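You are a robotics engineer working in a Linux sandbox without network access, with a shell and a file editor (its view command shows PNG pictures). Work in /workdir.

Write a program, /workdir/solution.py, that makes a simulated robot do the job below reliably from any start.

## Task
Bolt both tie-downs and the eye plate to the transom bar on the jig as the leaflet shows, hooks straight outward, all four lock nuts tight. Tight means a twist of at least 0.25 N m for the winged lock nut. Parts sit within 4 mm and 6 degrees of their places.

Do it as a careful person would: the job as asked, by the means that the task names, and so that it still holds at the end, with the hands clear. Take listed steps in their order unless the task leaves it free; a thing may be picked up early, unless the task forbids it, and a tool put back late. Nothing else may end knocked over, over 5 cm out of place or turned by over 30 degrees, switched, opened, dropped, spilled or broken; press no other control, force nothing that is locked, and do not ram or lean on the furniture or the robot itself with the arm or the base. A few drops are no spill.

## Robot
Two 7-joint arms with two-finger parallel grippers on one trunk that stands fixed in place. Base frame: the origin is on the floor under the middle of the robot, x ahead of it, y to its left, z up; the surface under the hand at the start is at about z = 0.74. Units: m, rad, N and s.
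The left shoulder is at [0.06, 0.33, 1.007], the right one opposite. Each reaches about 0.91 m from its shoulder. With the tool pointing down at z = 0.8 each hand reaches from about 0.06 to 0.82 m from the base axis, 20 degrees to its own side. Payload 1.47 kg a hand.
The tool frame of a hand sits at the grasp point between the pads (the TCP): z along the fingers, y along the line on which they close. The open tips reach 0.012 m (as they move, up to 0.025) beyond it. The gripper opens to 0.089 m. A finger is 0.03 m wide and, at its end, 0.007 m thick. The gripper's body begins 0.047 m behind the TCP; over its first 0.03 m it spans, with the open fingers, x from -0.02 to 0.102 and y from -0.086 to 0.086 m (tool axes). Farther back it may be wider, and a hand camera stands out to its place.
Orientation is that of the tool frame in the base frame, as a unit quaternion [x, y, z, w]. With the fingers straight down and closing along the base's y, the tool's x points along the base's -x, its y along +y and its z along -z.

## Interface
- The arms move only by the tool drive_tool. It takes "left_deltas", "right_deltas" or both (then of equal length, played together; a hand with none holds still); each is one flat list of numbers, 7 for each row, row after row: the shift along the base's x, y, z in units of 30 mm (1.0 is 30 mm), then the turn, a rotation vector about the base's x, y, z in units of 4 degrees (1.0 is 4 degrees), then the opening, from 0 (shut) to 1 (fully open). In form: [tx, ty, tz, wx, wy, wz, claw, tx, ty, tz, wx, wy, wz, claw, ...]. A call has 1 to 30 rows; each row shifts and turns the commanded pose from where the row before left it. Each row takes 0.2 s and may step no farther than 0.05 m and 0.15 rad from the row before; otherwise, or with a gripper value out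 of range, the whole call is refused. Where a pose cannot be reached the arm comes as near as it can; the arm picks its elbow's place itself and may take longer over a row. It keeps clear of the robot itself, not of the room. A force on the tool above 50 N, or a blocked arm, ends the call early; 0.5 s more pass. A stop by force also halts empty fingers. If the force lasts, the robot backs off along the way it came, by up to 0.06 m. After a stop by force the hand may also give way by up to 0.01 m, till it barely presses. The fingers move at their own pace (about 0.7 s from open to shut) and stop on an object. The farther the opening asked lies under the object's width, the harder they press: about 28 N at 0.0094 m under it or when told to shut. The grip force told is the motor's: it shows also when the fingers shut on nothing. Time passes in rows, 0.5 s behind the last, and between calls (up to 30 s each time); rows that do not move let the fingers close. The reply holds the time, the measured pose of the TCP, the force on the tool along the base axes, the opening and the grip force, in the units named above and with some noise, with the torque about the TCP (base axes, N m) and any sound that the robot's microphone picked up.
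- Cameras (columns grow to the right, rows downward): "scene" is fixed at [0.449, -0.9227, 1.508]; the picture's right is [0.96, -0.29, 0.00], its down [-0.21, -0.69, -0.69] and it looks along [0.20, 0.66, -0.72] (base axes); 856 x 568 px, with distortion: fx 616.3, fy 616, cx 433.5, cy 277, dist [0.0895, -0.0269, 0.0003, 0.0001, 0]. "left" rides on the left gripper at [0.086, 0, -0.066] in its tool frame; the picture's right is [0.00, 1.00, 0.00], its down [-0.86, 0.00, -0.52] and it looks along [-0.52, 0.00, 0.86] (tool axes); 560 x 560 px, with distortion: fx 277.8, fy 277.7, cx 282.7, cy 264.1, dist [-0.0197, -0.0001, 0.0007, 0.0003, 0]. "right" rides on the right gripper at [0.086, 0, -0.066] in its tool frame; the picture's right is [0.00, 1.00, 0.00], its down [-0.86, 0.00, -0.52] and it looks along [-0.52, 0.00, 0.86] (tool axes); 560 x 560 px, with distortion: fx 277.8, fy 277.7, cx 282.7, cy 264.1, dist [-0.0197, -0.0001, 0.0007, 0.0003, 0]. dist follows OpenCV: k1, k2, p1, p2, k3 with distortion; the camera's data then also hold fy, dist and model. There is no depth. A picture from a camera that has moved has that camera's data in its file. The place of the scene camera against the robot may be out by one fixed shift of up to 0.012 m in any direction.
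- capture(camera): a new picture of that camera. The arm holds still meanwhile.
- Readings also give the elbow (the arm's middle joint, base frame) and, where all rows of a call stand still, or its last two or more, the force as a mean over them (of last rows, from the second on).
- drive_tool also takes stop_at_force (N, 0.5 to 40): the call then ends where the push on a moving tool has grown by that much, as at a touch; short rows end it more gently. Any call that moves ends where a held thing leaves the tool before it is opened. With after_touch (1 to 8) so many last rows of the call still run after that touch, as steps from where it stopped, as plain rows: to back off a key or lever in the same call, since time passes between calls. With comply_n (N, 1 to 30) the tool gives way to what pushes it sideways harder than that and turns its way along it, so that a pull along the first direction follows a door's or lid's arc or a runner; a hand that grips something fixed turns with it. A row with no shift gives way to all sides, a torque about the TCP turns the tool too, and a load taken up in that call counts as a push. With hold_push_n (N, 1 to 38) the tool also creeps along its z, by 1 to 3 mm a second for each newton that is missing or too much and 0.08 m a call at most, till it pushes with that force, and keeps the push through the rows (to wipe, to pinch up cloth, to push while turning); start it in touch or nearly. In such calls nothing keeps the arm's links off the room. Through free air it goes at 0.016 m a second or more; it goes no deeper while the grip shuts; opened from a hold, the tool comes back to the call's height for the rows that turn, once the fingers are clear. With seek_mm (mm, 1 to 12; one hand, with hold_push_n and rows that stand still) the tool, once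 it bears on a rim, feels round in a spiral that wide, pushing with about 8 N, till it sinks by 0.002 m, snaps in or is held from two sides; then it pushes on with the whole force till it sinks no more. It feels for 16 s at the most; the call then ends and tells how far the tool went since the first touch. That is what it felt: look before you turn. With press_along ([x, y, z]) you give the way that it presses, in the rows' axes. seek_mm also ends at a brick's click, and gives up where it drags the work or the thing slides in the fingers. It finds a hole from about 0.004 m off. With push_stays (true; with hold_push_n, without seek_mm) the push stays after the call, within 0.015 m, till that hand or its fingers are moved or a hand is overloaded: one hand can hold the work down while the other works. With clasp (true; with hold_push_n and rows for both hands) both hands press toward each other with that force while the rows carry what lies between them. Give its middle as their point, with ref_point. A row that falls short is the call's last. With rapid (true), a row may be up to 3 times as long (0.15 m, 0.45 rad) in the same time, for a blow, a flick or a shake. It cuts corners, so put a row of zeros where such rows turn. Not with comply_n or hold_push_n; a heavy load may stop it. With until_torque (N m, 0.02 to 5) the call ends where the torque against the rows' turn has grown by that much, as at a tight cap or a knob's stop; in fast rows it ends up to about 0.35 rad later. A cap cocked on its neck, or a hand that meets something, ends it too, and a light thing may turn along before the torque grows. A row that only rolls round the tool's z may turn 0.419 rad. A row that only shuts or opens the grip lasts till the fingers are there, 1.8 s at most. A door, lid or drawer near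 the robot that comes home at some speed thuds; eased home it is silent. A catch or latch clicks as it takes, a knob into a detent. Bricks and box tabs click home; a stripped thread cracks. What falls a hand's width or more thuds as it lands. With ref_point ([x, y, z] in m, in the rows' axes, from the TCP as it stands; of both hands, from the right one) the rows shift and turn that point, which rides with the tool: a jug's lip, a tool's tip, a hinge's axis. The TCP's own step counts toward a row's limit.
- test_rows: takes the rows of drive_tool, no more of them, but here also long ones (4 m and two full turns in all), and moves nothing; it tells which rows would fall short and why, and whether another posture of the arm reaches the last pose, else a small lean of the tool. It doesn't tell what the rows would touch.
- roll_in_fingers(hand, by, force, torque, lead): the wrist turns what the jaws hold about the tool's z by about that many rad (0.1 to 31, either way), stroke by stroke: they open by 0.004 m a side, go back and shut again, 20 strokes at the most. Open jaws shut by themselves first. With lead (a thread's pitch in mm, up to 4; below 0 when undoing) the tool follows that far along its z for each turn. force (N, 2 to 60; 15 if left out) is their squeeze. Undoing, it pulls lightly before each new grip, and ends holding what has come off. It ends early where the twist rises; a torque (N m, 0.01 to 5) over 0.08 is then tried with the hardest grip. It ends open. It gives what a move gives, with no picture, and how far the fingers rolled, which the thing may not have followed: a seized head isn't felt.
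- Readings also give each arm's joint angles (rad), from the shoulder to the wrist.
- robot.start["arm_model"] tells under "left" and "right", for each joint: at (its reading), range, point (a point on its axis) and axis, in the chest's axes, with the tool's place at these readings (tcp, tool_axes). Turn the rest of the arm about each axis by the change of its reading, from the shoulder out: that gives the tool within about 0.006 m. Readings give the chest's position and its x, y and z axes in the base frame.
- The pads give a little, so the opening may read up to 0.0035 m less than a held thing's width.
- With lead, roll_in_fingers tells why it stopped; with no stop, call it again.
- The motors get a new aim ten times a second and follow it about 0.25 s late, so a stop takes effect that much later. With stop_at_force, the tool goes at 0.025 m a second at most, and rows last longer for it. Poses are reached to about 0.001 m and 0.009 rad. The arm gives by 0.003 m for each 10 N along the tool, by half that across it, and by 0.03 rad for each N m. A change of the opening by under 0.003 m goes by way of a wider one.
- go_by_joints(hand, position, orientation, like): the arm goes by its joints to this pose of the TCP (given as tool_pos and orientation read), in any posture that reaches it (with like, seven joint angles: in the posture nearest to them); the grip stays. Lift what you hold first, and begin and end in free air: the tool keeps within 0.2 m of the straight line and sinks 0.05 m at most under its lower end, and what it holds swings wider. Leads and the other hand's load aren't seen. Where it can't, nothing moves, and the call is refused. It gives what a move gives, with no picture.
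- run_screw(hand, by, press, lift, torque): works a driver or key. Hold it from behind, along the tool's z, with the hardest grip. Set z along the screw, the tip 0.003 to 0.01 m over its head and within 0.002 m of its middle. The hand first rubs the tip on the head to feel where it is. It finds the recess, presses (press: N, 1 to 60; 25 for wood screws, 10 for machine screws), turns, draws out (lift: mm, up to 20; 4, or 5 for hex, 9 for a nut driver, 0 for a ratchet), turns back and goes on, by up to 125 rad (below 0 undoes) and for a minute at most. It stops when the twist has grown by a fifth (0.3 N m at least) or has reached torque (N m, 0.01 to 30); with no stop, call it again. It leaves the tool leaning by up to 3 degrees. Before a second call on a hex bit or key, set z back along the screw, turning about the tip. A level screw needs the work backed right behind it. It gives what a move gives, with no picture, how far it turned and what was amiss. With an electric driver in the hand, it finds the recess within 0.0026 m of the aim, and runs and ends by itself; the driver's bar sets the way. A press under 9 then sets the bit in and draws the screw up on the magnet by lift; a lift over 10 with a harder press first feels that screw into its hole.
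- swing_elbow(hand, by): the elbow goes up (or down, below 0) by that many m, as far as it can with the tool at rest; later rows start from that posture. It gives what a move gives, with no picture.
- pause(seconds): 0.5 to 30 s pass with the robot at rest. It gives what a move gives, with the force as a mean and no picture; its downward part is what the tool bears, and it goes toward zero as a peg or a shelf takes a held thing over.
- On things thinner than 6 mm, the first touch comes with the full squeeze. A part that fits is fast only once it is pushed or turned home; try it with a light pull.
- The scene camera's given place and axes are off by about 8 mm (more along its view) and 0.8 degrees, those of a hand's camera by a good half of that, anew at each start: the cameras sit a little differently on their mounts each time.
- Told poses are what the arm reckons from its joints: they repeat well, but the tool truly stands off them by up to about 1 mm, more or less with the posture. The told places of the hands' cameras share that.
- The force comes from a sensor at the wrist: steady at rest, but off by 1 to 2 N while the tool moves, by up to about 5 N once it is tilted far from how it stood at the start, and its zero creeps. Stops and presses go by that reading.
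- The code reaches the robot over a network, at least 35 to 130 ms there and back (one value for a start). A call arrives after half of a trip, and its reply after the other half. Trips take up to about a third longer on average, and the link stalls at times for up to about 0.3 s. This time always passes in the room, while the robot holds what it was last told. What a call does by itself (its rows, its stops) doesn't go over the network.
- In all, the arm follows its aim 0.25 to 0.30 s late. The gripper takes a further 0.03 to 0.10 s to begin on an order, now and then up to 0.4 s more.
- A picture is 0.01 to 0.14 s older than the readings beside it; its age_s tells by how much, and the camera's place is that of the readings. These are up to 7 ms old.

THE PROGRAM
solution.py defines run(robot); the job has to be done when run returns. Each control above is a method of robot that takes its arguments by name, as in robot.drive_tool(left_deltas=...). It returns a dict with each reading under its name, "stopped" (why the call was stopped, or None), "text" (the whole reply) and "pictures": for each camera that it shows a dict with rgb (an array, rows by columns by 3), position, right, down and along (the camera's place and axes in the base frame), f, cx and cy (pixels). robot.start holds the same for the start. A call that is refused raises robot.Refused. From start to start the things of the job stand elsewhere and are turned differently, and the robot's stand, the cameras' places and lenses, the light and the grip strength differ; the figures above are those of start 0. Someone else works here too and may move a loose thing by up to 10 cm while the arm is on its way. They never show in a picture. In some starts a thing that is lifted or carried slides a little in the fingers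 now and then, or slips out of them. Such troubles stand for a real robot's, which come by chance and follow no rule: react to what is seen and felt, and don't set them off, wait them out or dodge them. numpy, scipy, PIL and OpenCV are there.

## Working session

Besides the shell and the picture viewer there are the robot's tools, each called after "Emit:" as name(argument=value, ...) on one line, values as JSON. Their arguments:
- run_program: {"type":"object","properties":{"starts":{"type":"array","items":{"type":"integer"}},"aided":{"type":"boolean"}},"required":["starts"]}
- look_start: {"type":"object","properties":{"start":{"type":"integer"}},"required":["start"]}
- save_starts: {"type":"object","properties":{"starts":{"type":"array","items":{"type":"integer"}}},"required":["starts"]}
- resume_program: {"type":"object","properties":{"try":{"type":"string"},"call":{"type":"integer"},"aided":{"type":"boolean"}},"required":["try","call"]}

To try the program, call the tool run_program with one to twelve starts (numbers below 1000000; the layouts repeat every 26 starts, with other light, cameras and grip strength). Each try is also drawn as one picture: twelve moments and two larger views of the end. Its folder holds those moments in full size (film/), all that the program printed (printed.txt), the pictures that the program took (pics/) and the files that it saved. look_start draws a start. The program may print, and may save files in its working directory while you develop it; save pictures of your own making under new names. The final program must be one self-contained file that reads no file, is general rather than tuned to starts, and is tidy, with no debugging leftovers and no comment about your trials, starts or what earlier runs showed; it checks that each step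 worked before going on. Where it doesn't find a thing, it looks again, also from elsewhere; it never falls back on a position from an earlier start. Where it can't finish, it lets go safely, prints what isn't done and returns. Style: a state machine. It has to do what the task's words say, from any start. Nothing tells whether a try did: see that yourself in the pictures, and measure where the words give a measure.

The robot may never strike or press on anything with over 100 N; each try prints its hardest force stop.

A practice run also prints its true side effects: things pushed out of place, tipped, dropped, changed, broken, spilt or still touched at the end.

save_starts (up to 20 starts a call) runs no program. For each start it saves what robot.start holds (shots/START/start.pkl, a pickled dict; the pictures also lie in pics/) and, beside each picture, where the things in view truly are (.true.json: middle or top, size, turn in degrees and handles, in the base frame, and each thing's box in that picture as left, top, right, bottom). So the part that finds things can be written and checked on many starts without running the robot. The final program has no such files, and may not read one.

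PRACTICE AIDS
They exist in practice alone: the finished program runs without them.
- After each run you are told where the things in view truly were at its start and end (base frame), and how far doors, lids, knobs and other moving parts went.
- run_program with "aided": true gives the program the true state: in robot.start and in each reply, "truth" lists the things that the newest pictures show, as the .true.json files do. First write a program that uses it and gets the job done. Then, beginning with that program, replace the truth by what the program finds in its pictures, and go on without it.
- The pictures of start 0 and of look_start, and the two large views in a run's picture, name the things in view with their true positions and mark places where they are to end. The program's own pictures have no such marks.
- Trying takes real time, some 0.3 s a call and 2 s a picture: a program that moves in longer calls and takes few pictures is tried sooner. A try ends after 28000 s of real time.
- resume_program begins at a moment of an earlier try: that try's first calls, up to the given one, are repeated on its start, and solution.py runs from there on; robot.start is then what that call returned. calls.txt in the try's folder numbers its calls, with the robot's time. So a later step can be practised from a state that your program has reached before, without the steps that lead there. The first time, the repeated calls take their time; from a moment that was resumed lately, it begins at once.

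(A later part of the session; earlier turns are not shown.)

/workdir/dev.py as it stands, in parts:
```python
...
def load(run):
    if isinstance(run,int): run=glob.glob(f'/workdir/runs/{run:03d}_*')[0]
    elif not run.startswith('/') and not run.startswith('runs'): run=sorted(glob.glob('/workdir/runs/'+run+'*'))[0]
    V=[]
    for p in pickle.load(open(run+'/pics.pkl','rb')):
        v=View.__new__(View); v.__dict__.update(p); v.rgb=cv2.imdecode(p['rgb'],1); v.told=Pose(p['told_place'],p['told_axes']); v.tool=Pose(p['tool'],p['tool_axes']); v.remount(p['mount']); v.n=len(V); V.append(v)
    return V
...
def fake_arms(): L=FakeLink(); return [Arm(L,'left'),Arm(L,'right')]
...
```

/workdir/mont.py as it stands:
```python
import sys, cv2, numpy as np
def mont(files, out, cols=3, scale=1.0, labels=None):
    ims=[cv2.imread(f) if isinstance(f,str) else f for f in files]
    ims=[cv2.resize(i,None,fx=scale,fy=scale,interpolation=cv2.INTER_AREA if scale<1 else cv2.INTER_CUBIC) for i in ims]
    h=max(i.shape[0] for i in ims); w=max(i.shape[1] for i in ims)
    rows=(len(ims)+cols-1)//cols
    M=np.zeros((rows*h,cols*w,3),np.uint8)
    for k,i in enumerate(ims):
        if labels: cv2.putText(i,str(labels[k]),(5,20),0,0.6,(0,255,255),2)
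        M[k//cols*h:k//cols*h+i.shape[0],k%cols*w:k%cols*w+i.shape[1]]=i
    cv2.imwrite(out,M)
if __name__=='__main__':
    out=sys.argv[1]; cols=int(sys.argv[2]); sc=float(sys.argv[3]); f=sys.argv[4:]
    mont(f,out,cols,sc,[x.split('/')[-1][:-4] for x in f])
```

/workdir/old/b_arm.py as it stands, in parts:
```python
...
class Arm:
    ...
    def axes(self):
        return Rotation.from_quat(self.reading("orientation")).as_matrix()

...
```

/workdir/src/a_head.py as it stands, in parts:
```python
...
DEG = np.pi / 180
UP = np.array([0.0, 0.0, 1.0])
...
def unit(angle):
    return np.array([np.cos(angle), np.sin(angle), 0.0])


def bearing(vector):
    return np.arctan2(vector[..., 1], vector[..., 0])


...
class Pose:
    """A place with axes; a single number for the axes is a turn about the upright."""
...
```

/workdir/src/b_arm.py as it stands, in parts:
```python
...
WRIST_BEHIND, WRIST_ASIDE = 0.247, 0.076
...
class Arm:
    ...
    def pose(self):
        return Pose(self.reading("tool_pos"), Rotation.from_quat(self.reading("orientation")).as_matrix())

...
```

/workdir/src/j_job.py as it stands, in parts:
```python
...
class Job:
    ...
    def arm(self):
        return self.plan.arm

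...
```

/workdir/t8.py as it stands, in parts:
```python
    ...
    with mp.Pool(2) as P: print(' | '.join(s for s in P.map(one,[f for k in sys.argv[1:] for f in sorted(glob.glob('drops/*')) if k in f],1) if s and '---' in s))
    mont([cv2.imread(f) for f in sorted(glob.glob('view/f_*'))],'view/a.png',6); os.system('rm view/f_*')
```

```bash
cd /workdir; cat src/c_view.py src/d_find.py src/dbg.py
```

```text
# ---------------------------------------------------------------- pictures


def told_pose(picture):
    axes = np.array([picture["right"], picture["down"], picture["along"]]).T
    return Pose(picture["position"], Rotation.from_matrix(axes).as_matrix())


def edge_field(tones, faint=0.035):
    """Edges as complex numbers: the strength up to 1, at twice the edge's angle from the first axis."""
    slope = (cv2.Sobel(tones, cv2.CV_32F, 1, 0) - 1j * cv2.Sobel(tones, cv2.CV_32F, 0, 1)) / 8
    return (slope ** 2).sum(2) / ((np.abs(slope) ** 2).sum(2) + faint ** 2)


class View:
    """A picture of a hand's camera with its geometry."""

    def __init__(self, picture, mount, camera, width):
        self.rgb = picture["rgb"]
        self.lens = np.array([[picture["f"], 0, picture["cx"]],
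                              [0, picture.get("fy", picture["f"]), picture["cy"]], [0, 0, 1.0]])
        self.dist = np.array(picture.get("dist", np.zeros(5)), float)
        self.told = told_pose(picture)
        self.tool, self.width = self.told @ camera.inverse, width
        self.remount(mount)

    def remount(self, mount):
        """Corrects the told pose by the camera's shift and turn on its mount."""
        self.place = self.told.carry(mount[:3])
        self.axes = self.told.axes @ turn(mount[3:])

    def project(self, points):
        local = (np.asarray(points) - self.place) @ self.axes
        depth = np.maximum(local[..., 2], 1e-3)
        x, y = local[..., 0] / depth, local[..., 1] / depth
        r2 = np.minimum(x * x + y * y, 4.0)
        k1, k2, p1, p2, k3 = self.dist
        gain = 1 + r2 * (k1 + r2 * (k2 + r2 * k3))
        u = x * gain + 2 * p1 * x * y + p2 * (r2 + 2 * x * x)
        v = y * gain + p1 * (r2 + 2 * y * y) + 2 * p2 * x * y
        return np.stack([u * self.lens[0, 0] + self.lens[0, 2], v * self.lens[1, 1] + self.lens[1, 2]], -1)

    def on_level(self, pixels, z):
        """Where the rays of these pixels meet the level z."""
        flat = cv2.undistortPoints(np.asarray(pixels, float).reshape(-1, 1, 2), self.lens, self.dist)[:, 0]
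        rays = np.c_[flat, np.ones(len(flat))] @ self.axes.T
        return self.place + rays * ((z - self.place[2]) / rays[:, 2])[:, None]

    @cached_property
    def colours(self):
        return cv2.GaussianBlur(self.rgb.astype(np.float32) / 255, None, 0.6)

    @cached_property
    def tones(self):
        return np.log(self.colours + 0.12)

    @cached_property
    def edges(self):
        field = edge_field(cv2.GaussianBlur(self.tones, None, 0.6), 0.025)
        return field.real.copy(), field.imag.copy()

    @staticmethod
    def sample(image, pixels):
        return cv2.remap(image, np.asarray(pixels, np.float32), None, cv2.INTER_LINEAR)

    def sees(self, points):
        """Which points the gripper does not hide: those clear of it, and those between its pads."""
        x, y, z = self.tool.inverse.carry(points).T
        held = (np.abs(y) < self.width / 2 - 0.5 * MM) & (np.abs(x) < 0.025) & (np.abs(z) < 0.03)
        return held | (self.sample(self.clear, self.project(points)[:, None])[:, 0] > 0)

    def tone(self, points):
        """How light these points are in blue, which tells steel from wood; not a number where most are hidden."""
        seen = self.sees(points)
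        if seen.mean() < 0.6:
            return np.nan
        return np.median(self.sample(self.tones, self.project(points[seen])[:, None])[..., 2])

    @cached_property
    def clear(self):
        """1 where the picture shows the room, 0 where it shows the gripper."""
        mask = np.zeros(self.rgb.shape[:2], np.uint8)
        mask[3:-3, 3:-3] = 1
        gap, tip = self.width / 2, tip_reach(self.width)
        pieces = [[(gap - 0.001, tip + 0.001), (gap + 0.008, tip + 0.001), (gap - 0.001, tip - 0.06),
                   (gap + 0.008, tip - 0.06)],
                  [(gap, tip - 0.016), (gap + 0.014, tip - 0.016), (gap, tip - 0.06), (gap + 0.03, tip - 0.045)],
                  [(gap, tip - 0.05), (gap + 0.032, tip - 0.043), (0.0, -0.09), (0.07, -0.08)]]
        solids = [[(x, side * y, z) for x in (-0.018, 0.018) for y, z in piece]
                  for piece in pieces for side in (-1, 1)]
        solids.append([(x, y, z) for x in (-0.03, 0.037) for y in (-0.05, 0.05) for z in (-0.085, -0.045)])
        for solid in solids:
            corners = self.project(self.tool.carry(solid))
            cv2.fillConvexPoly(mask, cv2.convexHull(np.clip(corners, -5000, 5000).astype(np.int32)), 0)
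        return cv2.erode(mask, np.ones((5, 5), np.uint8))

    def from_above(self, image, corner, shape, pitch, z):
        """The image laid on the level z (rows along x, columns along y), and where it is valid."""
        x, y = np.meshgrid(np.arange(shape[0]) * pitch, np.arange(shape[1]) * pitch, indexing="ij")
        pixels = self.project(np.stack([x + corner[0], y + corner[1], np.full(shape, z)], -1)).astype(np.float32)
        return (cv2.remap(image, pixels, None, cv2.INTER_LINEAR),
                cv2.remap(self.clear, pixels, None, cv2.INTER_NEAREST))


def bench_matches(views, middle, search):
    """Pairs of pixels that show the same spot of the bench's grain, for each pair of views."""
    pitch, half, size = MM, 18, 500
    corner = np.asarray(middle[:2]) - size * pitch / 2
    grains, valids = [], []
    for view in views:
        light = np.log(view.rgb.astype(np.float32).mean(2) + 10)
        flat, valid = view.from_above(light, corner, (size, size), pitch, TABLE)
        grain = cv2.GaussianBlur(flat, None, 1.4) - cv2.GaussianBlur(flat, None, 5)
        plain = (cv2.GaussianBlur(np.abs(grain), None, 2) < 0.05).astype(np.uint8) & valid
        grains.append(np.clip(grain, -0.05, 0.05))
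        valids.append(cv2.erode(plain, np.ones((2 * half + 3, 2 * half + 3), np.uint8)))
    matches = []
    spots = range(half + search, size - half - search, 16)
    for first, second in combinations(range(len(views)), 2):
        pairs = []
        for i, j in product(spots, spots):
            if not (valids[first][i, j] and valids[second][i, j]):
                continue
            wide = half + search
            score = cv2.matchTemplate(grains[second][i - wide:i + wide + 1, j - wide:j + wide + 1],
                                      grains[first][i - half:i + half + 1, j - half:j + half + 1],
                                      cv2.TM_CCOEFF_NORMED)
            a, b = np.unravel_index(score.argmax(), score.shape)
            if score[a, b] > 0.5 and 0 < min(a, b) and max(a, b) < 2 * search:
                pairs.append([(i, j), (i + a - search + crest(*score[a - 1:a + 2, b]),
                                       j + b - search + crest(*score[a, b - 1:b + 2]))])
        if len(pairs) >= 5:
            spots_seen = np.dstack([corner + np.array(pairs) * pitch, np.full((len(pairs), 2), TABLE)])
            matches.append((views[first], views[first].project(spots_seen[:, 0]),
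                            views[second], views[second].project(spots_seen[:, 1])))
    return matches


def crest(before, at, after):
    """Where the parabola through three samples peaks, in steps from the middle one."""
    return np.clip(0.5 * (before - after) / np.minimum(before - 2 * at + after, -1e-9), -1, 1)


def solve_mount(views, middle):
    """How the camera sits on its mount: so that all views agree on the bench's grain.

    Returns the mount and how many matches it explains.
    """
    scale = np.array([5 * MM] * 3 + [0.5 * DEG] * 3)
    mount, matches = np.zeros(6), []

    def misses(trial, matches):
        for view in views:
            view.remount(trial)
        return [(a.on_level(in_a, TABLE) - b.on_level(in_b, TABLE))[:, :2] / MM for a, in_a, b, in_b in matches]

    def residuals(trial, matches):
        weighted = [miss.ravel() * 0.25 / (match[0].place[2] - TABLE)
                    for miss, match in zip(misses(trial, matches), matches)]
        return np.concatenate(weighted + [0.3 * trial / scale])

    for search, softness in ((26, 3.0), (8, 1.0), (4, 0.6)):
        misses(mount, matches)
        matches = bench_matches(views, middle, search)
        mount = least_squares(residuals, mount, args=(matches,), loss="cauchy", f_scale=softness, x_scale=scale).x
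        agreeing = sum(int((np.hypot(*miss.T) < 1.5).sum()) for miss in misses(mount, matches))
    return mount, agreeing


# ---------------------------------------------------------------- finding things by their edges

LAYER = 3 * MM


def ring(x, z, radius, count=20, arc=(0, 360)):
    """A level circle round (x, 0, z), in mm, as rows of a point and the edge's direction there."""
    angles = (arc[0] + (np.arange(count) + 0.5) / count * (arc[1] - arc[0])) * DEG
    return np.array([[*((radius * unit(a) + [x, 0, z]) * MM), *unit(a + np.pi / 2)] for a in angles])


def stroke(start, end, count):
    """A straight edge between two points given in mm."""
    start, end = np.array(start, float), np.array(end, float)
    way = (end - start) / np.linalg.norm(end - start)
    return np.array([[*((start + share * (end - start)) * MM), *way] for share in (np.arange(count) + 0.5) / count])


def outline(corners):
    return np.vstack([stroke(a, b, round(np.linalg.norm(np.subtract(a, b)) / 3)) for a, b in zip(corners, corners[1:])])


def frame(length, width, z, corner=2.0):
    """The edges of a level rectangle, without its corners."""
    a, b = length / 2, width / 2
    return np.vstack([stroke((corner - a, s * b, z), (a - corner, s * b, z), 24) for s in (-1, 1)]
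                     + [stroke((s * a, corner - b, z), (s * a, b - corner, z), 8) for s in (-1, 1)])


def carried(pose, edges):
    return np.hstack([pose.carry(edges[:, :3]), edges[:, 3:] @ pose.axes.T])


def row_of_four(pitch):
    return (np.arange(4) - 1.5) * pitch


class Shape:
    """A thing's edges in its own frame, and the turn after which they repeat.

    A sweep has to score it at least this high; the contrasts tell it from things with like edges.
    """

    def __init__(self, edges, period, least, contrasts=()):
        self.edges, self.period, self.least, self.contrasts = np.vstack(edges), period, least, contrasts
        self.span = np.hypot(*self.edges[:, :2].T).max()
        self.top = self.edges[self.edges[:, 2] == self.edges[:, 2].max()]

    def laid(self, pose):
        """The shape at a pose over a level; leaning, it has its edges sorted into layers."""
        if pose.axes[2, 2] == 1:
            return self
        edges = carried(pose, self.edges)
        edges[:, 2] = np.round(edges[:, 2] / LAYER) * LAYER
        return Shape([edges], 2 * np.pi, self.least)

    def looks_right(self, views, pose):
        for lighter, darker, least in self.contrasts:
            steps = np.array([view.tone(pose.carry(lighter[:, :3])) - view.tone(pose.carry(darker[:, :3]))
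                              for view in views])
            if np.isnan(steps).all() or np.nanmedian(steps) < least:
                return False
        return True


def sweep(views, shape, middle, reach, feet, obstacles):
    """The poses within reach of middle, on any of the levels feet, where the views show the shape, with scores."""
    pitch = 2 * MM if shape.span > 0.04 else 1.25 * MM
    half = np.ceil((np.asarray(reach) * [1, 1] + shape.span) / pitch).astype(int)
    size = tuple(next_fast_len(2 * h + 1) for h in half)
    corner = np.asarray(middle[:2]) - half * pitch
    x, y = np.meshgrid(*(c + np.arange(n) * pitch for c, n in zip(corner, size)), indexing="ij")

    @cache
    def spectrum(z):
        total, seen, spots = 0, 0, np.dstack([x, y, np.full(size, z + 4 * MM)])[::4, ::4]
        for view in views:
            flat, valid = view.from_above(view.tones, corner, size, pitch, z)
            hidden = obstacles.hide(spots.reshape(-1, 3), view.place).reshape(spots.shape[:2])
            valid = valid & ~hidden.repeat(4, 0).repeat(4, 1)[:size[0], :size[1]]
            total, seen = total + edge_field(flat) * valid, seen + valid
        return fft2((total / np.maximum(seen, 1)).astype(np.complex64))

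    best, best_yaw = np.full((len(feet), *size), -1.0), np.zeros((len(feet), *size))
    for yaw in np.linspace(0, shape.period, 1 + int(shape.period * shape.span / (1.6 * pitch)), endpoint=False):
        totals = np.zeros(best.shape, np.complex64)
        for level in np.unique(shape.edges[:, 2]):
            edges = shape.edges[shape.edges[:, 2] == level]
            cells = np.round(edges[:, :3] @ yawed(yaw).T / pitch).astype(int)
            stencil = np.zeros(size, np.complex64)
            np.add.at(stencil, (cells[:, 0], cells[:, 1]), np.exp(2j * (bearing(edges[:, 3:]) + yaw)))
            totals += np.array([spectrum(round(foot + level, 4)) for foot in feet]) * fft2(stencil).conj()
        score = ifft2(totals).real / len(shape.edges)
        best_yaw[score > best] = yaw
        best = np.maximum(best, score)
    best[:, (np.abs(np.dstack([x, y]) - middle[:2]) > reach).any(2)] = -1
    peaks = np.argwhere((best == maximum_filter(best, (1, 9, 9))) & (best > shape.least))
    peaks = sorted(map(tuple, peaks), key=lambda cell: -best[cell])
    return [(best[k, i, j], Pose((x[i, j], y[i, j], feet[k]), best_yaw[k, i, j])) for k, i, j in peaks]


def agreement(view, points, ways, shifts=np.zeros(3)):
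    """How clearly the view shows an edge that runs this way, at each of the points."""
    along = view.project(points + ways * MM) - view.project(points)
    phase = 2 * np.arctan2(along[:, 0], along[:, 1])
    pixels = view.project(points + shifts.reshape(-1, 1, 3))
    return view.sample(view.edges[0], pixels) * np.cos(phase) + view.sample(view.edges[1], pixels) * np.sin(phase)


def find_edges(view, points, ways, reach):
    """Looks across each edge for the strongest step near it: pixels, their normals, visible, found."""
    pixels = view.project(points)
    along = view.project(points + ways * MM) - pixels
    normals = along[:, ::-1] * [1, -1] / (np.linalg.norm(along, axis=1, keepdims=True) + 1e-9)
    steps = np.arange(-reach - 1, reach + 1.01, 0.5)
    profile = view.sample(view.colours, pixels[:, None] + steps[:, None] * normals[:, None])
    slope = np.linalg.norm(profile[:, 2:] - profile[:, :-2], axis=2)
    inner = slope[:, 1:-1]
    peaks = np.where((inner >= slope[:, :-2]) & (inner >= slope[:, 2:]), inner, 0)
    best = (peaks / (1 + (steps[2:-2] / reach) ** 2)).argmax(1)
    rows = np.arange(len(best))
    offset = steps[2:-2][best] + 0.5 * crest(slope[rows, best], inner[rows, best], slope[rows, best + 2])
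    visible = view.sees(points)
    distinct = peaks[rows, best] > 0.05 * np.minimum(profile.mean((1, 2)) + 0.12, 0.5)
    return pixels + normals * offset[:, None], normals, visible, visible & distinct


def fit(views, edges, pose, freedom, reaches=(4, 2, 1.5), about=None):
    """Moves the pose until the edges lie on those of the views.

    freedom tells how far the pose may be off, along and about its own axes or those of the pose about.
    Returns the pose, and the share of the visible edge points that the views confirm.
    """
    freedom = np.asarray(freedom, float)
    free = freedom > 0
    about = about or pose
    inside = about.inverse @ pose
    change = np.zeros(free.sum() + 3 * len(views))

    def posed(change):
        step = np.zeros(6)
        step[free] = change[:free.sum()] * freedom[free]
        return about @ Pose(step[:3], turn(step[3:])) @ inside

    def placed(change):
        points = posed(change).carry(edges[:, :3])
        return [points + slack * 0.5 * MM * (len(views) > 1) for slack in change[free.sum():].reshape(-1, 3)]

    def misses(change, found):
        return np.concatenate([((view.project(points[ok]) - pixels[ok]) * normals[ok]).sum(1)
                               for view, points, (pixels, normals, _, ok) in zip(views, placed(change), found)])

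    for reach in reaches:
        ways = edges[:, 3:] @ posed(change).axes.T
        found = [find_edges(view, points, ways, reach) for view, points in zip(views, placed(change))]
        softness = 0.25 * reach
        change = least_squares(lambda trial: np.r_[misses(trial, found), 0.3 * trial], change,
                               loss="cauchy", f_scale=softness, max_nfev=12).x
    visible = sum(int(seen.sum()) for _, _, seen, _ in found)
    return posed(change), (np.abs(misses(change, found)) < 0.7).sum() / max(visible, 0.5 * len(edges))


def sight(view, edges, pose, freedom, about=None):
    """Like fit, but first tries the whole of the freedom on a grid."""
    about = about or pose
    inside = about.inverse @ pose
    shown = edges[view.sees(pose.carry(edges[:, :3]))]
    if len(shown) < 6:
        return pose, 0.0
    points, ways = inside.carry(shown[:, :3]), shown[:, 3:] @ inside.axes.T
    pitch = 1.5 * np.median(np.linalg.norm(about.carry(points) - view.place, axis=1)) / view.lens[0, 0]
    steps = [pitch] * 3 + [pitch / np.percentile(np.linalg.norm(np.cross(points, axis), axis=1), 80) for axis in np.eye(3)]
    ticks = [np.linspace(-span, span, 1 + 2 * round(span / step)) if span > step else [0.0]
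             for span, step in zip(freedom, steps)]
    shifts = np.array(list(product(*ticks[:3])))
    best = (-np.inf, pose)
    for angles in product(*ticks[3:]):
        turned = about @ Pose((0, 0, 0), turn(angles))
        scores = agreement(view, turned.carry(points), ways @ turned.axes.T, shifts @ about.axes.T).mean(1)
        if scores.max() > best[0]:
            best = (scores.max(), about @ Pose(shifts[scores.argmax()], turn(angles)) @ inside)
    return fit([view], edges, best[1], freedom, (2.5, 1.5), Pose(best[1].carry(pose.inverse.carry(about.place)), about.axes))


def on_level(shift, angle=0.0):
    """The freedom of a thing that stands on something level."""
    return shift, shift, 0, 0, 0, angle


ON_LEVEL = on_level(5 * MM, 5 * DEG)


# ======================= dev harness
import pickle, time, io, base64, traceback
np.set_printoptions(precision=2,suppress=True,linewidth=200)
PICS=[]; STATES=[]; TAG=['']; CALLS=[0]; T0=time.time(); LINK=[None]; LOG=[]
def dbg(*a,show=False):
    s=f'[{CALLS[0]} {LINK[0].now["time_s"]:.0f}s] '+' '.join(f'{x:.2f}' if isinstance(x,(float,np.floating)) else str(x) for x in a)
    LOG.append(s)
    if show: print(s)
def pz(p): return f'({p.place[0]*1e3:.1f} {p.place[1]*1e3:.1f} {p.place[2]*1e3:.1f} y{p.yaw/DEG:.1f} t{np.arccos(min(1,abs(p.axes[2,2])))/DEG:.1f})'
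def tru(name='',near=None):
    T=[t for t in (LINK[0].truth or []) if name in t['name']]
    if near is not None: T=sorted(T,key=lambda t:np.linalg.norm(np.array(t['centre'])-near))[:1]
    return [(t['centre'],t['yaw'],t['tilt'],t.get('foot_top_z')) for t in T]
STOP=[None]
NAMES={BOLT:('bolt',31.5),WIDE:('wide',1),GOLD:('small gold',1),BAR:('bar',19),EYE:('eye',20.5),TIE:('tie-down',31),NUT:('nut',11)}
def err(K,pose,arm=None):
    if not LINK[0].truth: return ''
    if arm: arm.picture()
    c=pose.carry(np.array([90 if K is TIE else 0,0,NAMES[K][1]])*MM); t=tru(NAMES[K][0],c)
    return f'TRUE{np.round((np.array(t[0][0])-c)/MM,1)} y{wrap(t[0][1]*DEG-pose.yaw,np.pi)/DEG:.1f} t{t[0][2]}' if t else 'TRUE?'
_picture=Arm.picture
def _pic(self):
    v=_picture(self); v.side=self.side; v.tag=TAG[0]; v.t=self.link.now['time_s']; v.q=self.reading('joint angles'); v.n=len(PICS)
    PICS.append({k:getattr(v,k) for k in ['lens','dist','width','side','tag','t','q']}|dict(rgb=cv2.imencode('.png',v.rgb)[1],mount=self.mount.copy(),
        told_axes=v.told.axes,told_place=v.told.place,tool=v.tool.place,tool_axes=v.tool.axes,call=CALLS[0],truth=self.link.truth))
    return v
Arm.picture=_pic
_call=Link.call
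Link.truth=None
def _c(self,control,**a):
    CALLS[0]+=1; r=_call(self,control,**a)
    if 'truth' in r: self.truth=r['truth']['things'] if isinstance(r['truth'],dict) else r['truth']
    self.last=r
    if r.get('stopped') and 'as much as was asked' not in r['stopped']: dbg('  stopped:',r['stopped'])
    snd=[l for l in r.get('text','').split('\n') if 'sound' in l.lower() or 'heard' in l.lower()]
    if snd: dbg('  SOUND',snd)
    return r
Link.call=_c
def checkpoint(job,label):
    TAG[0]=(job.plan.thing.kind.name+' ' if job.plan.thing else '')+label.lower()
def dev_run(robot,main):
    LINK[0]=link=Link(robot)
    job=Job(link)
    try: main(job)
    except Exception: print(traceback.format_exc()[-900:])
    finally:
        pickle.dump(PICS,open('pics.pkl','wb')); open('log.txt','w').write('\n'.join(LOG)+'\n')
        print('real',round(time.time()-T0),'sim',link.now['time_s'],'calls',CALLS[0],'pics',len(PICS))
```

```bash
cd /workdir; cat fake.py ed.py build.py; cat dev.py; ls; ls runs | tail -14
```

```text
"""offline smoke test of the state machine: fake.py layout [seed]  (seed>0 injects failures)"""
from dev import *
import random, io, contextlib
import dev; dev.checkpoint=lambda *a: None
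dev.err=lambda *a: ""
class Refused(Exception): pass
class Robot:
    Refused=Refused
    def __init__(s,i,p):
        s.start=pickle.load(open(f'/workdir/shots/{i}/start.pkl','rb')); s.now=dict(s.start); s.p=p; s.n=0
        s.pose={k:Pose(s.start[k+'_tool_pos'],Rotation.from_quat(s.start[k+'_orientation']).as_matrix()) for k in('left','right')}
        s.cam={k:s.pose[k].inverse@told_pose(s.start['pictures'][k]) for k in s.pose}
    def reply(s,stopped=None):
        s.n+=1; r=dict(s.now); r['stopped']=stopped; r['time_s']=s.n
        for k,p in s.pose.items():
            r[k+'_tool_pos']=p.place.tolist(); r[k+'_orientation']=Rotation.from_matrix(p.axes).as_quat().tolist(); r[k+'_joint angles']=[0,0,1.1*(random.random()<s.p),0,0,0,0]
            f=s.job.fork; r[k+'_wrist_torque']=(-p.axes[:,2]*(max(0,f.turns-5.8)*8 if f and f.engaged else 0)).tolist()
        s.now=r; return r
    def go_by_joints(s,hand,position,orientation,like): s.pose[hand]=Pose(position,Rotation.from_quat(orientation).as_matrix()); return s.reply()
    def capture(s,camera):
        r=s.reply(); c=s.pose[camera]@s.cam[camera]
        r['pictures']={camera:dict(s.start['pictures'][camera],position=c.place,right=c.axes[:,0],down=c.axes[:,1],along=c.axes[:,2])}; return r
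    def drive_tool(s,**a):
        k='left' if 'left_deltas' in a else 'right'; rows=np.reshape(a[k+'_deltas'],(-1,7)); j=s.job; stop=None
        assert 1<=len(rows)<=30 and (rows[:,6]>=0).all() and (rows[:,6]<=1).all()
        ax=s.pose[k].axes
        for r in rows:
            lim=0.419 if np.linalg.norm(np.cross(r[3:6],ax[:,2]))<0.02*np.linalg.norm(r[3:6]) and np.linalg.norm(r[:3])<0.04 else 0.15
            if np.linalg.norm(r[:3])*.03>.05 or np.linalg.norm(r[3:6])*4*DEG>lim: print('ROW TOO LONG',j.state,r); raise Refused('row')
            ax=turn(r[3:6]*4*DEG)@ax
        if j.state is State.THREAD and rows[0,2]>0 and 'stop_at_force' in a and random.random()>3*s.p: rows=rows[:0]; stop='pull'
        elif random.random()<s.p/4: rows=rows[:len(rows)//2]; stop=random.choice(['force','a thing has left the tool' if j.held else 'blocked'])
        for r in rows: s.pose[k]=Pose(s.pose[k].place+r[:3]*.03,turn(r[3:6]*4*DEG)@s.pose[k].axes)
        w=a[k+'_deltas'][-1]*FULL_OPENING
        if (j.held or j.state is State.PICK) and j.arm.side==k and not (stop and 'left' in stop): w=max(w,j.plan.grasp.width-MM)
        s.now[k+'_grip_width']=w
        return s.reply(stop)
def trial(i,seed):
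    random.seed(seed); R=Robot(i,0.03*(seed>0)); j=R.job=Job(Link(R)); B=j.bench; true=bench(i); seen=set()
    dev.solve_mount=lambda v,m:(np.zeros(6),500)
    def stock(views):
        if not B.things: B.things+=true.things
        for t in true.things:
            if t not in B.things: t.rack=None; t.pose=Pose((0.55,-0.45,TABLE)); B.things.append(t)
    B.take_stock=stock; B.review=lambda v:None
    pin=B.pinpoint
    def pinpoint(view,edges,pose,freedom,landmarks=()):
        if (j.state,j.kind) not in seen: seen.add((j.state,j.kind)); pin(view,edges,pose,freedom,landmarks)
        return pose,(0.9 if random.random()>(20 if j.state in(State.CHECK,State.CHECK_BOLT) else 2)*R.p*(seed%2)+R.p else random.choice([0.1,0.4]))
    B.pinpoint=pinpoint
    fa=B.find_again
    def again(t,views,m,r,po):
        if t.kind not in seen and t.kind.grasps and seed==1: seen.add(t.kind); k=dict(t.__dict__); B.find_again=fa; kr=t.rack and dict(t.rack.__dict__); fa(t,views,m,r,po); B.find_again=again; t.__dict__.update(k); t.rack and t.rack.__dict__.update(kr)
        if j.state is State.CHECK or random.random()<.1: return False
        if t.rack and random.random()<.3: t.pose=t.rack.pose@t.nook; return True
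        if j.state is State.LOCATE and not (t.loose and apart(t.pose.place,j.plan.goal.place)<.03 and j.plan.seat is None and random.random()<.8):
            t.rack=None; t.posture=random.choice(po); O=Obstacles(B.besides(t)+B.overhang(t)); S=B.spots; S=S[(O.gaps(S,.05)>.045)&(S[:,0]<.7)]
            if t.kind is BAR: t.pose=true0[BAR]
            else: t.pose=Pose(random.choice(S),random.uniform(0,7))@t.posture.pose
        return True
    true0={t.kind:t.pose for t in true.things}
    B.find_again=again
    t0=time.time(); j.run(); print('== layout',i,'seed',seed,'calls',R.n,'setbacks',j.setbacks,round(time.time()-t0),'s')
if __name__=='__main__':
    for seed in map(int,sys.argv[2:] or [0]): trial(int(sys.argv[1]),seed)
def sub(f,a,b):
    f='/workdir/src/'+[x for x in __import__('os').listdir('/workdir/src') if x.startswith(f) and x.endswith('.py')][0] if '/' not in f else f
    s=open(f).read(); assert s.count(a)==1,(f,s.count(a),a); open(f,'w').write(s.replace(a,b))
def between(f,a,z,b):
    "replace from a up to (not including) z"
    f='/workdir/src/'+[x for x in __import__('os').listdir('/workdir/src') if x.startswith(f) and x.endswith('.py')][0]
    s=open(f).read(); assert s.count(a)==1,(f,s.count(a),a); i=s.index(a); j=s.index(z,i+len(a)) if z else len(s); open(f,'w').write(s[:i]+b+s[j:])
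"""build.py [exp.py] [run call]  -> dev solution.py ;  build.py final"""
import sys,glob,pickle,base64,re
a=sys.argv[1:]
src=''.join(open(f).read().rstrip()+'\n\n\n' for f in sorted(glob.glob('/workdir/src/[a-z]_*.py')))
if a==['final']:
    src='\n'.join(l for l in src.split('\n') if not l.endswith('#D')).rstrip()+'\n'
else:
    exp=open(a.pop(0)).read() if a and a[0].endswith('.py') else 'def main(job): job.run()\n'
    res=None
    if a:
        d=glob.glob(f'/workdir/runs/{a[0]}*')[0]; S=[s for s in pickle.load(open(d+'/states.pkl','rb')) if s[0]==int(a[1])]
        s=S[int(a[2]) if len(a)>2 else -1]; print('resume',d,s[:2]); res=(s[0],base64.b64encode(s[2]).decode())
    src+=open('/workdir/src/dbg.py').read()+f'\nRESUME={res!r}\n'+exp+'\ndef run(robot): dev_run(robot,main)\n'
compile(src,'solution.py','exec'); open('/workdir/solution.py','w').write(src)
import glob, pickle, json, sys, time, os
def dbg(*a,**k): pass
TAG=['']
for f in sorted(glob.glob('/workdir/src/[a-z]_*.py')): exec(compile(open(f).read(),f,'exec'))
from mont import mont
np.set_printoptions(precision=4,suppress=True,linewidth=170)
def load(run):
    if isinstance(run,int): run=glob.glob(f'/workdir/runs/{run:03d}_*')[0]
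    elif not run.startswith('/') and not run.startswith('runs'): run=sorted(glob.glob('/workdir/runs/'+run+'*'))[0]
    V=[]
    for p in pickle.load(open(run+'/pics.pkl','rb')):
        v=View.__new__(View); v.__dict__.update(p); v.rgb=cv2.imdecode(p['rgb'],1); v.told=Pose(p['told_place'],p['told_axes']); v.tool=Pose(p['tool'],p['tool_axes']); v.remount(p['mount']); v.n=len(V); V.append(v)
    return V
def bgr(v): return v.rgb[...,::-1].copy()
def truth(i):
    T={}
    for c in ['scene','left','right']:
        for t in json.load(open(f'/workdir/shots/{i%26}/pics/000_{c}.true.json'))['things']: T[(t['name'],tuple(t['centre']))]=t
    return list(T.values())
def survey(i,tags=('survey',)):
    M=pickle.load(open('/workdir/mounts.pkl','rb'))[i]
    V=[v for v in load(glob.glob(f'/workdir/runs/00[789]_start{i}')[0]) if v.tag in tags]
    for v in V: v.remount(M[v.side])
    return V
def ortho(v,c,yaw,L,W,res,z):
    u,w=np.meshgrid((np.arange(int(L/res))-int(L/res)/2)*res,(np.arange(int(W/res))-int(W/res)/2)*res)
    P=at_height(c,z)+u[...,None]*unit(yaw)-w[...,None]*unit(yaw+np.pi/2)
    return cv2.remap(bgr(v),v.project(P).astype(np.float32),None,cv2.INTER_CUBIC)
def grid(im,res,step=0.01):
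    h,w=im.shape[:2]; im=im.copy()
    for k in range(-30,31):
        x=int(round(w/2+k*step/res)); y=int(round(h/2+k*step/res)); l=12 if k%5==0 else 5
        cv2.line(im,(x,0),(x,l),(0,0,255),1); cv2.line(im,(0,y),(l,y),(0,0,255),1)
    return im
def pz(p): return f'({p.place[0]*1e3:.1f} {p.place[1]*1e3:.1f} {p.place[2]*1e3:.1f} y{p.yaw/DEG:.1f} t{np.arccos(min(1,abs(p.axes[2,2])))/DEG:.1f})'
def crop(v,c,half=60,scale=4,marks=()):
    u=v.project(np.asarray(c,float)); x0,y0=np.round(u).astype(int)-half
    im=cv2.resize(cv2.getRectSubPix(bgr(v),(2*half+1,2*half+1),(float(x0+half),float(y0+half))),None,fx=scale,fy=scale,interpolation=cv2.INTER_CUBIC)
    for P,col in zip(marks,[(0,0,255),(0,255,0),(255,255,0),(255,0,255)]):
        for q in v.project(P): cv2.circle(im,tuple(np.round(((q-[x0,y0])+0.5)*scale-0.5).astype(int)),1,col,-1)
    return im
class FakeLink:
    def __init__(s,i=0): s.now=pickle.load(open(f'/workdir/shots/{i}/start.pkl','rb'))
def bench(i):
    B=Bench(); K={k.name:k for k in EXPECTED}
    for n,p,y in pickle.load(open('/workdir/benches.pkl','rb'))[i]: B.add(Thing(K[n],Pose(p,y)))
    return B
def fake_arms(): L=FakeLink(); return [Arm(L,'left'),Arm(L,'right')]
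def tr(v,name,near):
    T=[t for t in (v.truth or []) if name in t['name']]
    return min(T,key=lambda t:np.linalg.norm(np.array(t['centre'])-near)) if T else None
def chart(B,extra=(),label='',k=600):
    im=np.full((int(.62*k),int(1.5*k),3),255,np.uint8); px=lambda P:np.int32(np.c_[(0.7-P[:,1])*k,(1.04-P[:,0])*k]*16)
    for t,col in [(t,(0,0,0)) for t in B.things]+[(t,(0,0,255)) for t in extra]:
        for lo,hi in t.kind.blocks: cv2.polylines(im,[px(t.pose.carry([(lo[0],lo[1],0),(hi[0],lo[1],0),(hi[0],hi[1],0),(lo[0],hi[1],0)]))],True,col,1,cv2.LINE_AA,4)
    for s in(-1,1): cv2.circle(im,tuple(px(np.array([[.06,.33*s]]))[0]),int(.716*k*16),(0,180,0),1,cv2.LINE_AA,4)
    cv2.putText(im,label,(5,20),0,.7,(255,0,0),2); return im
def surveys():
    "(name, layout, overview views) of all runs that have a survey"
    for i in range(26): yield f'007_{i}',i,lambda i=i:survey(i)
    seen=set()
    for d in sorted(glob.glob('/workdir/runs/0[12][0-9]_start*'),reverse=True):
        n=int(d.split('start')[1])
        if n<26 or n in seen or int(d.split('/')[-1][:3])<16 or not os.path.exists(d+'/log.txt') or open(d+'/log.txt').read().count('] mount')<2: continue
        seen.add(n)
        def get(d=d):
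            import re
            M=[np.array(re.sub(r'[\[\]]',' ',l.split('mount')[1]).split()[:6],float)*np.r_[[MM]*3,[DEG]*3] for l in open(d+'/log.txt') if '] mount' in l][:2]
            V=[v for v in load(d)[:13] if v.place[2]>1.1]
            for v in V: v.remount(M[v.side=='right'])
            return V
        yield d.split('/')[-1],n%26,get
def drop_case(f):
    o=pickle.load(open(f,'rb')); K={k.name:k for k in EXPECTED}; V=[]
    for p in o['views']:
        v=View.__new__(View); v.__dict__.update(p); v.tool=Pose(*p['tool']); V.append(v)
    B=Bench(); B.things=[Thing(K[kk],Pose(p,x),seat=s) for kk,p,x,s in o['things']]
    return o,K[o['kind']],B,V
benches.pkl
build.py
cal0.pkl
cands.pkl
cands2.pkl
dev.py
drops
e1.py
ed.py
f1.txt
fake.py
geo.py
kin0.py
lab.py
lib0.py
mont.py
mounts.pkl
old
p.out
pics
runs
shots
solution.py
src
st.py
start0
t.py
t2.py
t3.py
t4.py
t5.py
t6.py
t7.py
t8.py
t9.py
view
x1.py
x10.py
x11.py
x12.py
x13.py
x14.py
x2.py
x3.py
x4.py
x5.py
x6.py
x7.py
x8.py
x9.py
027_start20
027_start22
028_start107
028_start113
028_start115
028_start116
028_start117
028_start118
028_start119
028_start120
028_start121
028_start122
028_start123
028_start124
```

```bash
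cd /workdir; export OMP_NUM_THREADS=1; cat > t.py <<'E'
from dev import *
A={a.side:a for a in fake_arms()}
m=A['left'].link.now['arm_model']['left']; print(np.array(m['point']),np.array(m['axis']),m['at'],m['tcp'])
R=[]
for d in sorted(glob.glob('runs/02[3-8]_start*')):
    if not os.path.exists(d+'/pics.pkl'): continue
    for p in pickle.load(open(d+'/pics.pkl','rb')):
        R.append((d[5:],p['side'],p['tag'],np.array(p['q']),Pose(p['tool'],p['tool_axes'])))
pickle.dump([(a,b,c,q,P.place,P.axes) for a,b,c,q,P in R],open('qs.pkl','wb')); print(len(R))
E
python3 t.py
```

```text
[[0.06   0.33   0.    ]
 [0.06   0.33   0.    ]
 [0.0718 0.3258 0.2927]
 [0.1171 0.2993 0.2905]
 [0.4179 0.1234 0.2476]
 [0.4179 0.1234 0.2476]
 [0.4835 0.0849 0.1506]] [[ 0.      0.     -1.    ]
 [ 0.3384  0.941   0.    ]
 [-0.0402  0.0144 -0.9991]
 [ 0.504   0.8637 -0.0078]
 [-0.8114  0.4765  0.3383]
 [ 0.5064  0.8623  0.0001]
 [-0.0004  0.0001  1.    ]] [0.34523, 0.04276, 0.18309, 1.87396, -0.00838, 1.22522, -2.61084] [0.4835, 0.0849, 0.0008]
4496
```

```bash
cd /workdir; export OMP_NUM_THREADS=1; cat > t.py <<'E'
from dev import *
import matplotlib; matplotlib.use('Agg'); import matplotlib.pyplot as plt
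A={a.side:a for a in fake_arms()}
R=pickle.load(open('qs.pkl','rb'))
def bend(arm,pose):
    along=pose.axes[:,2]; off=pose.place-WRIST_BEHIND*along-arm.shoulder
    out=unit(bearing(off)); pitch=np.arctan2(along@out,-along[2])
    w=off-WRIST_ASIDE*(np.cos(pitch)*out+np.sin(pitch)*UP)
    d=np.linalg.norm(w); a=np.arccos(np.clip((d*d+0.351**2-0.298**2)/(2*d*0.351),-1,1))
    fore=np.arctan2(w@out,-w[2])-a-12.7*DEG
    return fore-pitch, np.arcsin(along@np.cross(UP,out))
X=np.array([(*bend(A[s],Pose(p,ax)),q[2],q[4],q[5],q[6],A[s].sign) for _,s,_,q,p,ax in R])
fig,ax=plt.subplots(1,3,figsize=(16,5))
ax[0].scatter(X[:,0],X[:,4],c=np.abs(X[:,1]),s=5); ax[0].plot([-.5,2],[-.5,2]); ax[0].set_title('q6 vs bend')
ax[1].scatter(X[:,0],X[:,1],c=np.abs(X[:,3]),s=8,cmap='jet'); ax[1].set_title('bend, side; colour |q5|')
ax[2].scatter(X[:,3],X[:,4],c=np.abs(X[:,2]),s=8,cmap='jet'); ax[2].set_title('q5 q6; colour |q3|')
plt.tight_layout(); plt.savefig('view/a.png',dpi=80)
for (n,s,t,q,p,_),x in zip(R,X):
    if x[0]<0.45 and not 'locate' in t and not 'check' in t and 'survey' not in t: print(n,s,t,np.round(q,2),np.round(x[:2],2),np.round(p,2))
E
python3 t.py | head -40
```

```text
Traceback (most recent call last):
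  File "/workdir/t.py", line 2, in <module>
    import matplotlib; matplotlib.use('Agg'); import matplotlib.pyplot as plt
    ^^^^^^^^^^^^^^^^^
ModuleNotFoundError: No module named 'matplotlib'
```

View /workdir/view/a.png

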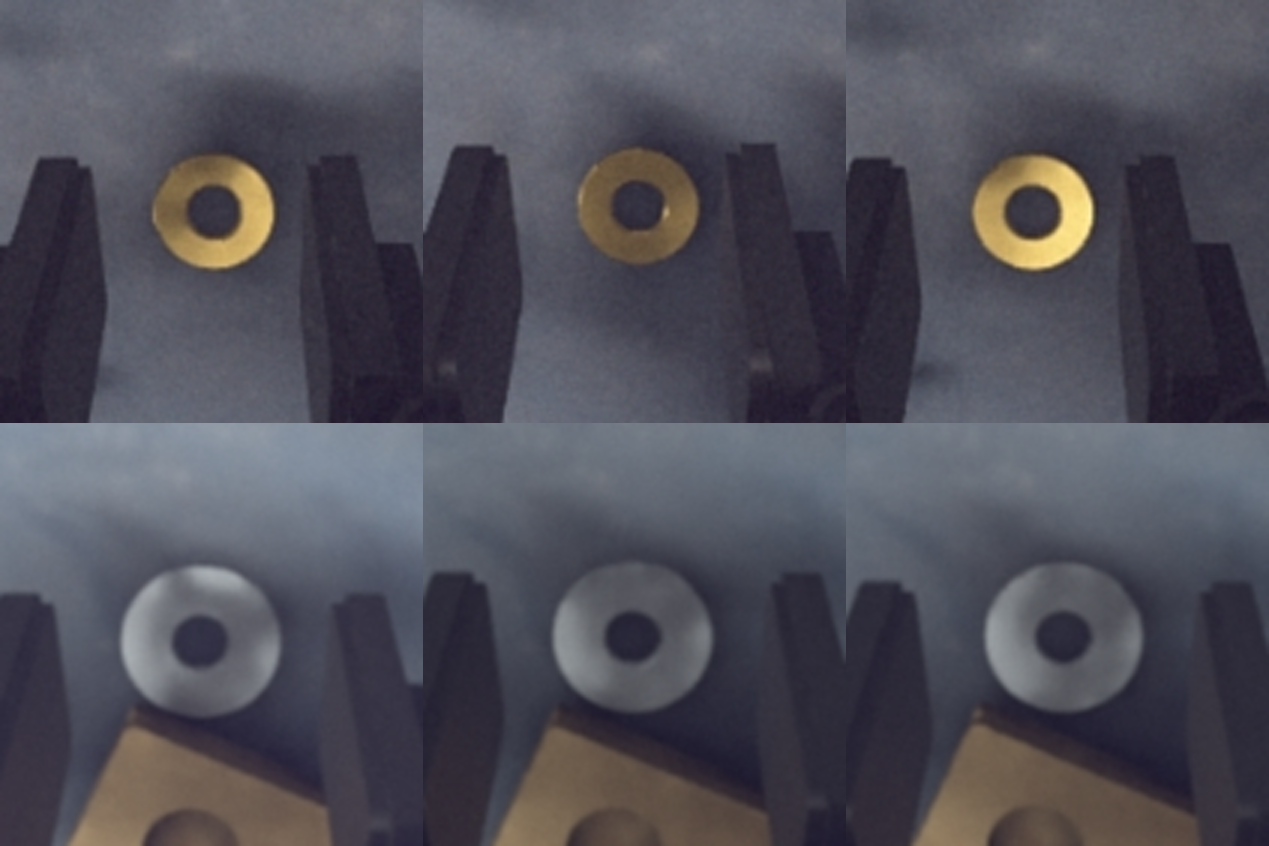

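```bash
cd /workdir; export OMP_NUM_THREADS=1; cat > t.py <<'E'
from dev import *
A={a.side:a for a in fake_arms()}
R=pickle.load(open('qs.pkl','rb'))
def bend(arm,pose):
    along=pose.axes[:,2]; off=pose.place-WRIST_BEHIND*along-arm.shoulder
    out=unit(bearing(off)); pitch=np.arctan2(along@out,-along[2])
    w=off-WRIST_ASIDE*(np.cos(pitch)*out+np.sin(pitch)*UP)
    d=np.linalg.norm(w); a=np.arccos(np.clip((d*d+0.351**2-0.298**2)/(2*d*0.351),-1,1))
    fore=np.arctan2(w@out,-w[2])-a-12.7*DEG
    return fore-pitch, np.arcsin(along@np.cross(UP,out))
X=np.array([(*bend(A[s],Pose(p,ax)),q[2],q[4],q[5],q[6],A[s].sign) for _,s,_,q,p,ax in R])
for lo in np.arange(-.6,1.6,.15):
    k=(X[:,0]>=lo)&(X[:,0]<lo+.15)
    if k.any(): print(f'{lo:.2f} n{k.sum():4d} q6',np.percentile(X[k,4],[0,10,50,90]).round(2),'|q5|',np.percentile(abs(X[k,3]),[50,90,100]).round(2),'flip',(abs(X[k,3])>1.6).sum(),(X[k,4]<0).sum())
from collections import Counter
print(Counter((t) for (n,s,t,q,p,_),x in zip(R,X) if x[0]<0.3))
ok=[(abs(x[3]),x[4]) for (n,s,t,q,p,_),x in zip(R,X) if n[4:] in('start107','start120','start122')]
print(np.percentile(ok,[0,1,50,99,100],axis=0))
for (n,s,t,q,p,_),x in zip(R,X):
    if n.endswith('start124') and (x[0]<0.5 or abs(x[3])>1.2): print(n,s,t,np.round(q,2),np.round(x[:2],2),np.round(p,2))
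E
python3 t.py | head -50
```

```text
-0.60 n  31 q6 [-0.69 -0.67 -0.5   0.33] |q5| [0.65 2.55 2.7 ] flip 11 20
-0.45 n  24 q6 [-0.56 -0.54 -0.38 -0.31] |q5| [0.34 0.95 2.24] flip 2 22
-0.30 n  47 q6 [-0.55 -0.3  -0.25  0.45] |q5| [0.34 1.63 3.08] flip 8 39
-0.15 n 153 q6 [-0.78  0.    0.04  0.09] |q5| [0.79 1.12 2.19] flip 1 15
0.00 n 111 q6 [-1.05 -0.94  0.13  0.31] |q5| [0.59 1.67 2.39] flip 21 22
0.15 n 462 q6 [-1.19  0.17  0.24  0.33] |q5| [0.24 0.78 2.53] flip 21 21
0.30 n 546 q6 [-1.36  0.32  0.4   0.47] |q5| [0.32 0.76 2.55] flip 22 38
0.45 n 737 q6 [-1.47  0.49  0.57  0.63] |q5| [0.24 0.54 2.44] flip 7 17
0.60 n 743 q6 [-1.65  0.62  0.68  0.75] |q5| [0.35 0.51 2.5 ] flip 17 27
0.75 n 467 q6 [-1.66  0.76  0.85  0.91] |q5| [0.22 0.76 2.47] flip 36 39
0.90 n 409 q6 [-1.62  0.93  1.    1.07] |q5| [0.22 0.55 2.46] flip 3 3
1.05 n 620 q6 [-1.67  1.06  1.14  1.19] |q5| [0.26 0.45 2.62] flip 3 3
1.20 n  71 q6 [-1.66  1.21  1.28  1.4 ] |q5| [0.32 0.81 3.05] flip 4 4
1.35 n  24 q6 [-1.66 -1.65  1.4   1.47] |q5| [0.33 3.05 3.08] flip 4 4
1.50 n   2 q6 [-1.66 -1.65 -1.65 -1.65] |q5| [3.06 3.06 3.06] flip 2 2
Counter({'': 111, 'survey': 94, 'bolt pick': 49, 'wide washer pick': 48, 'again LOCATE': 46, 'wide washer approach': 44, 'gold washer approach': 35, 'gold washer pick': 34, 'gold washer locate': 31, 'approach': 20, 'drag': 19, 'tie-down locate': 17, 'wing nut approach': 14, 'bolt approach': 13, 'bar approach': 12, 'wing nut pick': 12, 'wide washer align': 12, 'wide washer insert': 12, 'search': 12, 'drop 5': 12, 'gripped True 35': 12, 'drop 0': 11, 'drop 1': 11, 'drop 2': 11, 'drop 6': 11, 'drop 3': 10, 'drop 4': 10, 'drop 7': 10, 'bar locate': 9, 'wing nut locate': 8, 'wide washer locate': 8, 'again CHOOSE': 8, 'gripped True 20': 8, 'again APPROACH': 7, 'eye plate approach':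 6, 'eye plate pick': 6, 'tie-down approach': 6, 'again INSERT': 6, 'drop 8': 6, 'eye plate align': 5, 'eye plate insert': 5, 'again PICK': 5, 'bar recover': 5, 'eye plate locate': 4, 'drop 9': 4, 'drop 11': 4, 'eye plate check': 3, 'drop 10': 3, 'locate': 2, 'tie-down pick': 2, 'bolt locate': 2, 'drop 12': 2, 'drop 13': 2, 'drop 14': 2, 'drop 15': 2, 'drop 16': 2, 'again RECOVER': 2, 'gold washer recover': 2, 'bar check': 2, 'gold washer align': 2, 'gold washer insert': 2, 'again ALIGN': 1, 'gold washer check': 1})
[[ 0.002  -0.763 ]
 [ 0.005  -0.3494]
 [ 0.236   0.681 ]
 [ 0.8096  1.2866]
 [ 1.276   1.398 ]]
028_start124 left survey [-0.08  0.17  0.1   2.34 -0.8   0.04  0.81] [-0.02  0.09] [0.61 0.27 0.89]
028_start124 right survey [-0.11  0.17  0.13  2.34 -0.78  0.04  0.79] [-0.01 -0.08] [ 0.61 -0.27  0.89]
028_start124 left bolt approach [-0.04  0.18  0.25  2.34 -0.06  0.28 -0.01] [ 0.28 -0.02] [0.57 0.22 0.85]
028_start124 left bolt pick [-0.01  0.23  0.2   2.34 -0.11  0.24  0.02] [ 0.24 -0.01] [0.57 0.22 0.83]
028_start124 left bolt align [ 0.13  0.44  0.16  1.99 -0.25  0.38  0.3 ] [0.37 0.04] [0.65 0.16 0.84]
028_start124 left bolt insert [ 0.15  0.57  0.14  1.83 -0.26  0.4   0.3 ] [0.39 0.04] [0.68 0.15 0.82]
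028_start124 left bolt approach [-0.05  0.2   0.33  2.3  -0.04  0.31 -0.15] [ 0.31 -0.05] [0.57 0.18 0.85]
028_start124 left bolt pick [-0.06  0.26  0.32  2.31 -0.05  0.25 -0.14] [ 0.25 -0.06] [0.57 0.18 0.83]
028_start124 left bolt align [ 0.16  0.51  0.24  1.87 -0.28  0.44  0.23] [0.42 0.01] [0.65 0.1  0.84]
028_start124 left bolt insert [ 0.18  0.65  0.22  1.71 -0.29  0.46  0.22] [0.45 0.01] [0.68 0.08 0.82]
028_start124 left bolt approach [ 0.01  0.23  0.35  2.26 -0.11  0.32 -0.01] [ 0.31 -0.04] [0.56 0.14 0.85]
028_start124 left bolt pick [ 0.06  0.28  0.29  2.27 -0.17  0.26  0.05] [ 0.26 -0.02] [0.56 0.14 0.83]
028_start124 left bolt approach [-0.01  0.28  0.43  2.21 -0.11  0.34 -0.12] [ 0.33 -0.07] [0.56 0.1  0.85]
028_start124 left bolt pick [ 0.02  0.33  0.39  2.22 -0.15  0.28 -0.09] [ 0.27 -0.07] [0.56 0.09 0.83]
028_start124 left wide washer approach [-0.16  0.4  -0.03  2.11 -0.13  0.29  0.29] [0.28 0.06] [0.63 0.44 0.82]
028_start124 left wide washer pick [-0.15  0.42 -0.04  2.11 -0.13  0.26  0.29] [0.26 0.06] [0.63 0.44 0.81]
028_start124 left wide washer align [ 0.2   0.42  0.11  1.93 -0.31  0.48  0.55] [0.45 0.11] [0.65 0.15 0.86]
028_start124 left wide washer insert [ 0.2   0.55  0.1   1.78 -0.31  0.5   0.53] [0.47 0.11] [0.69 0.15 0.84]
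028_start124 left wide washer approach [-0.07  0.34 -0.05  2.2  -0.23  0.27  0.46] [0.26 0.09] [0.61 0.39 0.82]
028_start124 left wide washer pick [-0.05  0.37 -0.07  2.2  -0.24  0.25  0.47] [0.24 0.1 ] [0.62 0.39 0.81]
028_start124 left wide washer approach [ 0.    0.29 -0.04  2.27 -0.35  0.26  0.65] [0.24 0.12] [0.6  0.35 0.82]
028_start124 left wide washer pick [ 0.03  0.32 -0.06  2.26 -0.37  0.24  0.66] [0.22 0.13] [0.6  0.35 0.81]
028_start124 left wide washer approach [-0.15  0.25  0.18  2.35 -0.25  0.2   0.26] [0.19 0.02] [0.58 0.3  0.82]
028_start124 left wide washer pick [-0.09  0.28  0.13  2.35 -0.29  0.17  0.3 ] [0.16 0.03] [0.58 0.3  0.81]
028_start124 right eye plate approach [-0.25  0.22  0.4   2.34 -0.75  0.42  1.25] [ 0.29 -0.23] [ 0.55 -0.27  0.82]
028_start124 right eye plate pick [-0.22  0.27  0.35  2.33 -0.83  0.38  1.33] [ 0.23 -0.22] [ 0.55 -0.27  0.8 ]
028_start124 right tie-down locate [-0.23  0.79  0.01  1.51 -1.36 -0.1   1.27] [-0.19 -0.  ] [ 0.81 -0.4   0.87]
028_start124 left gold washer approach [ 0.41  0.71  0.37  1.66 -0.35  0.49  0.05] [ 0.46 -0.06] [ 0.56 -0.13  0.82]
028_start124 left gold washer pick [ 0.41  0.72  0.36  1.66 -0.35  0.47  0.05] [ 0.44 -0.06] [ 0.56 -0.13  0.81]Exception ignored on flushing sys.stdout:
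BrokenPipeError: [Errno 32] Broken pipe
```

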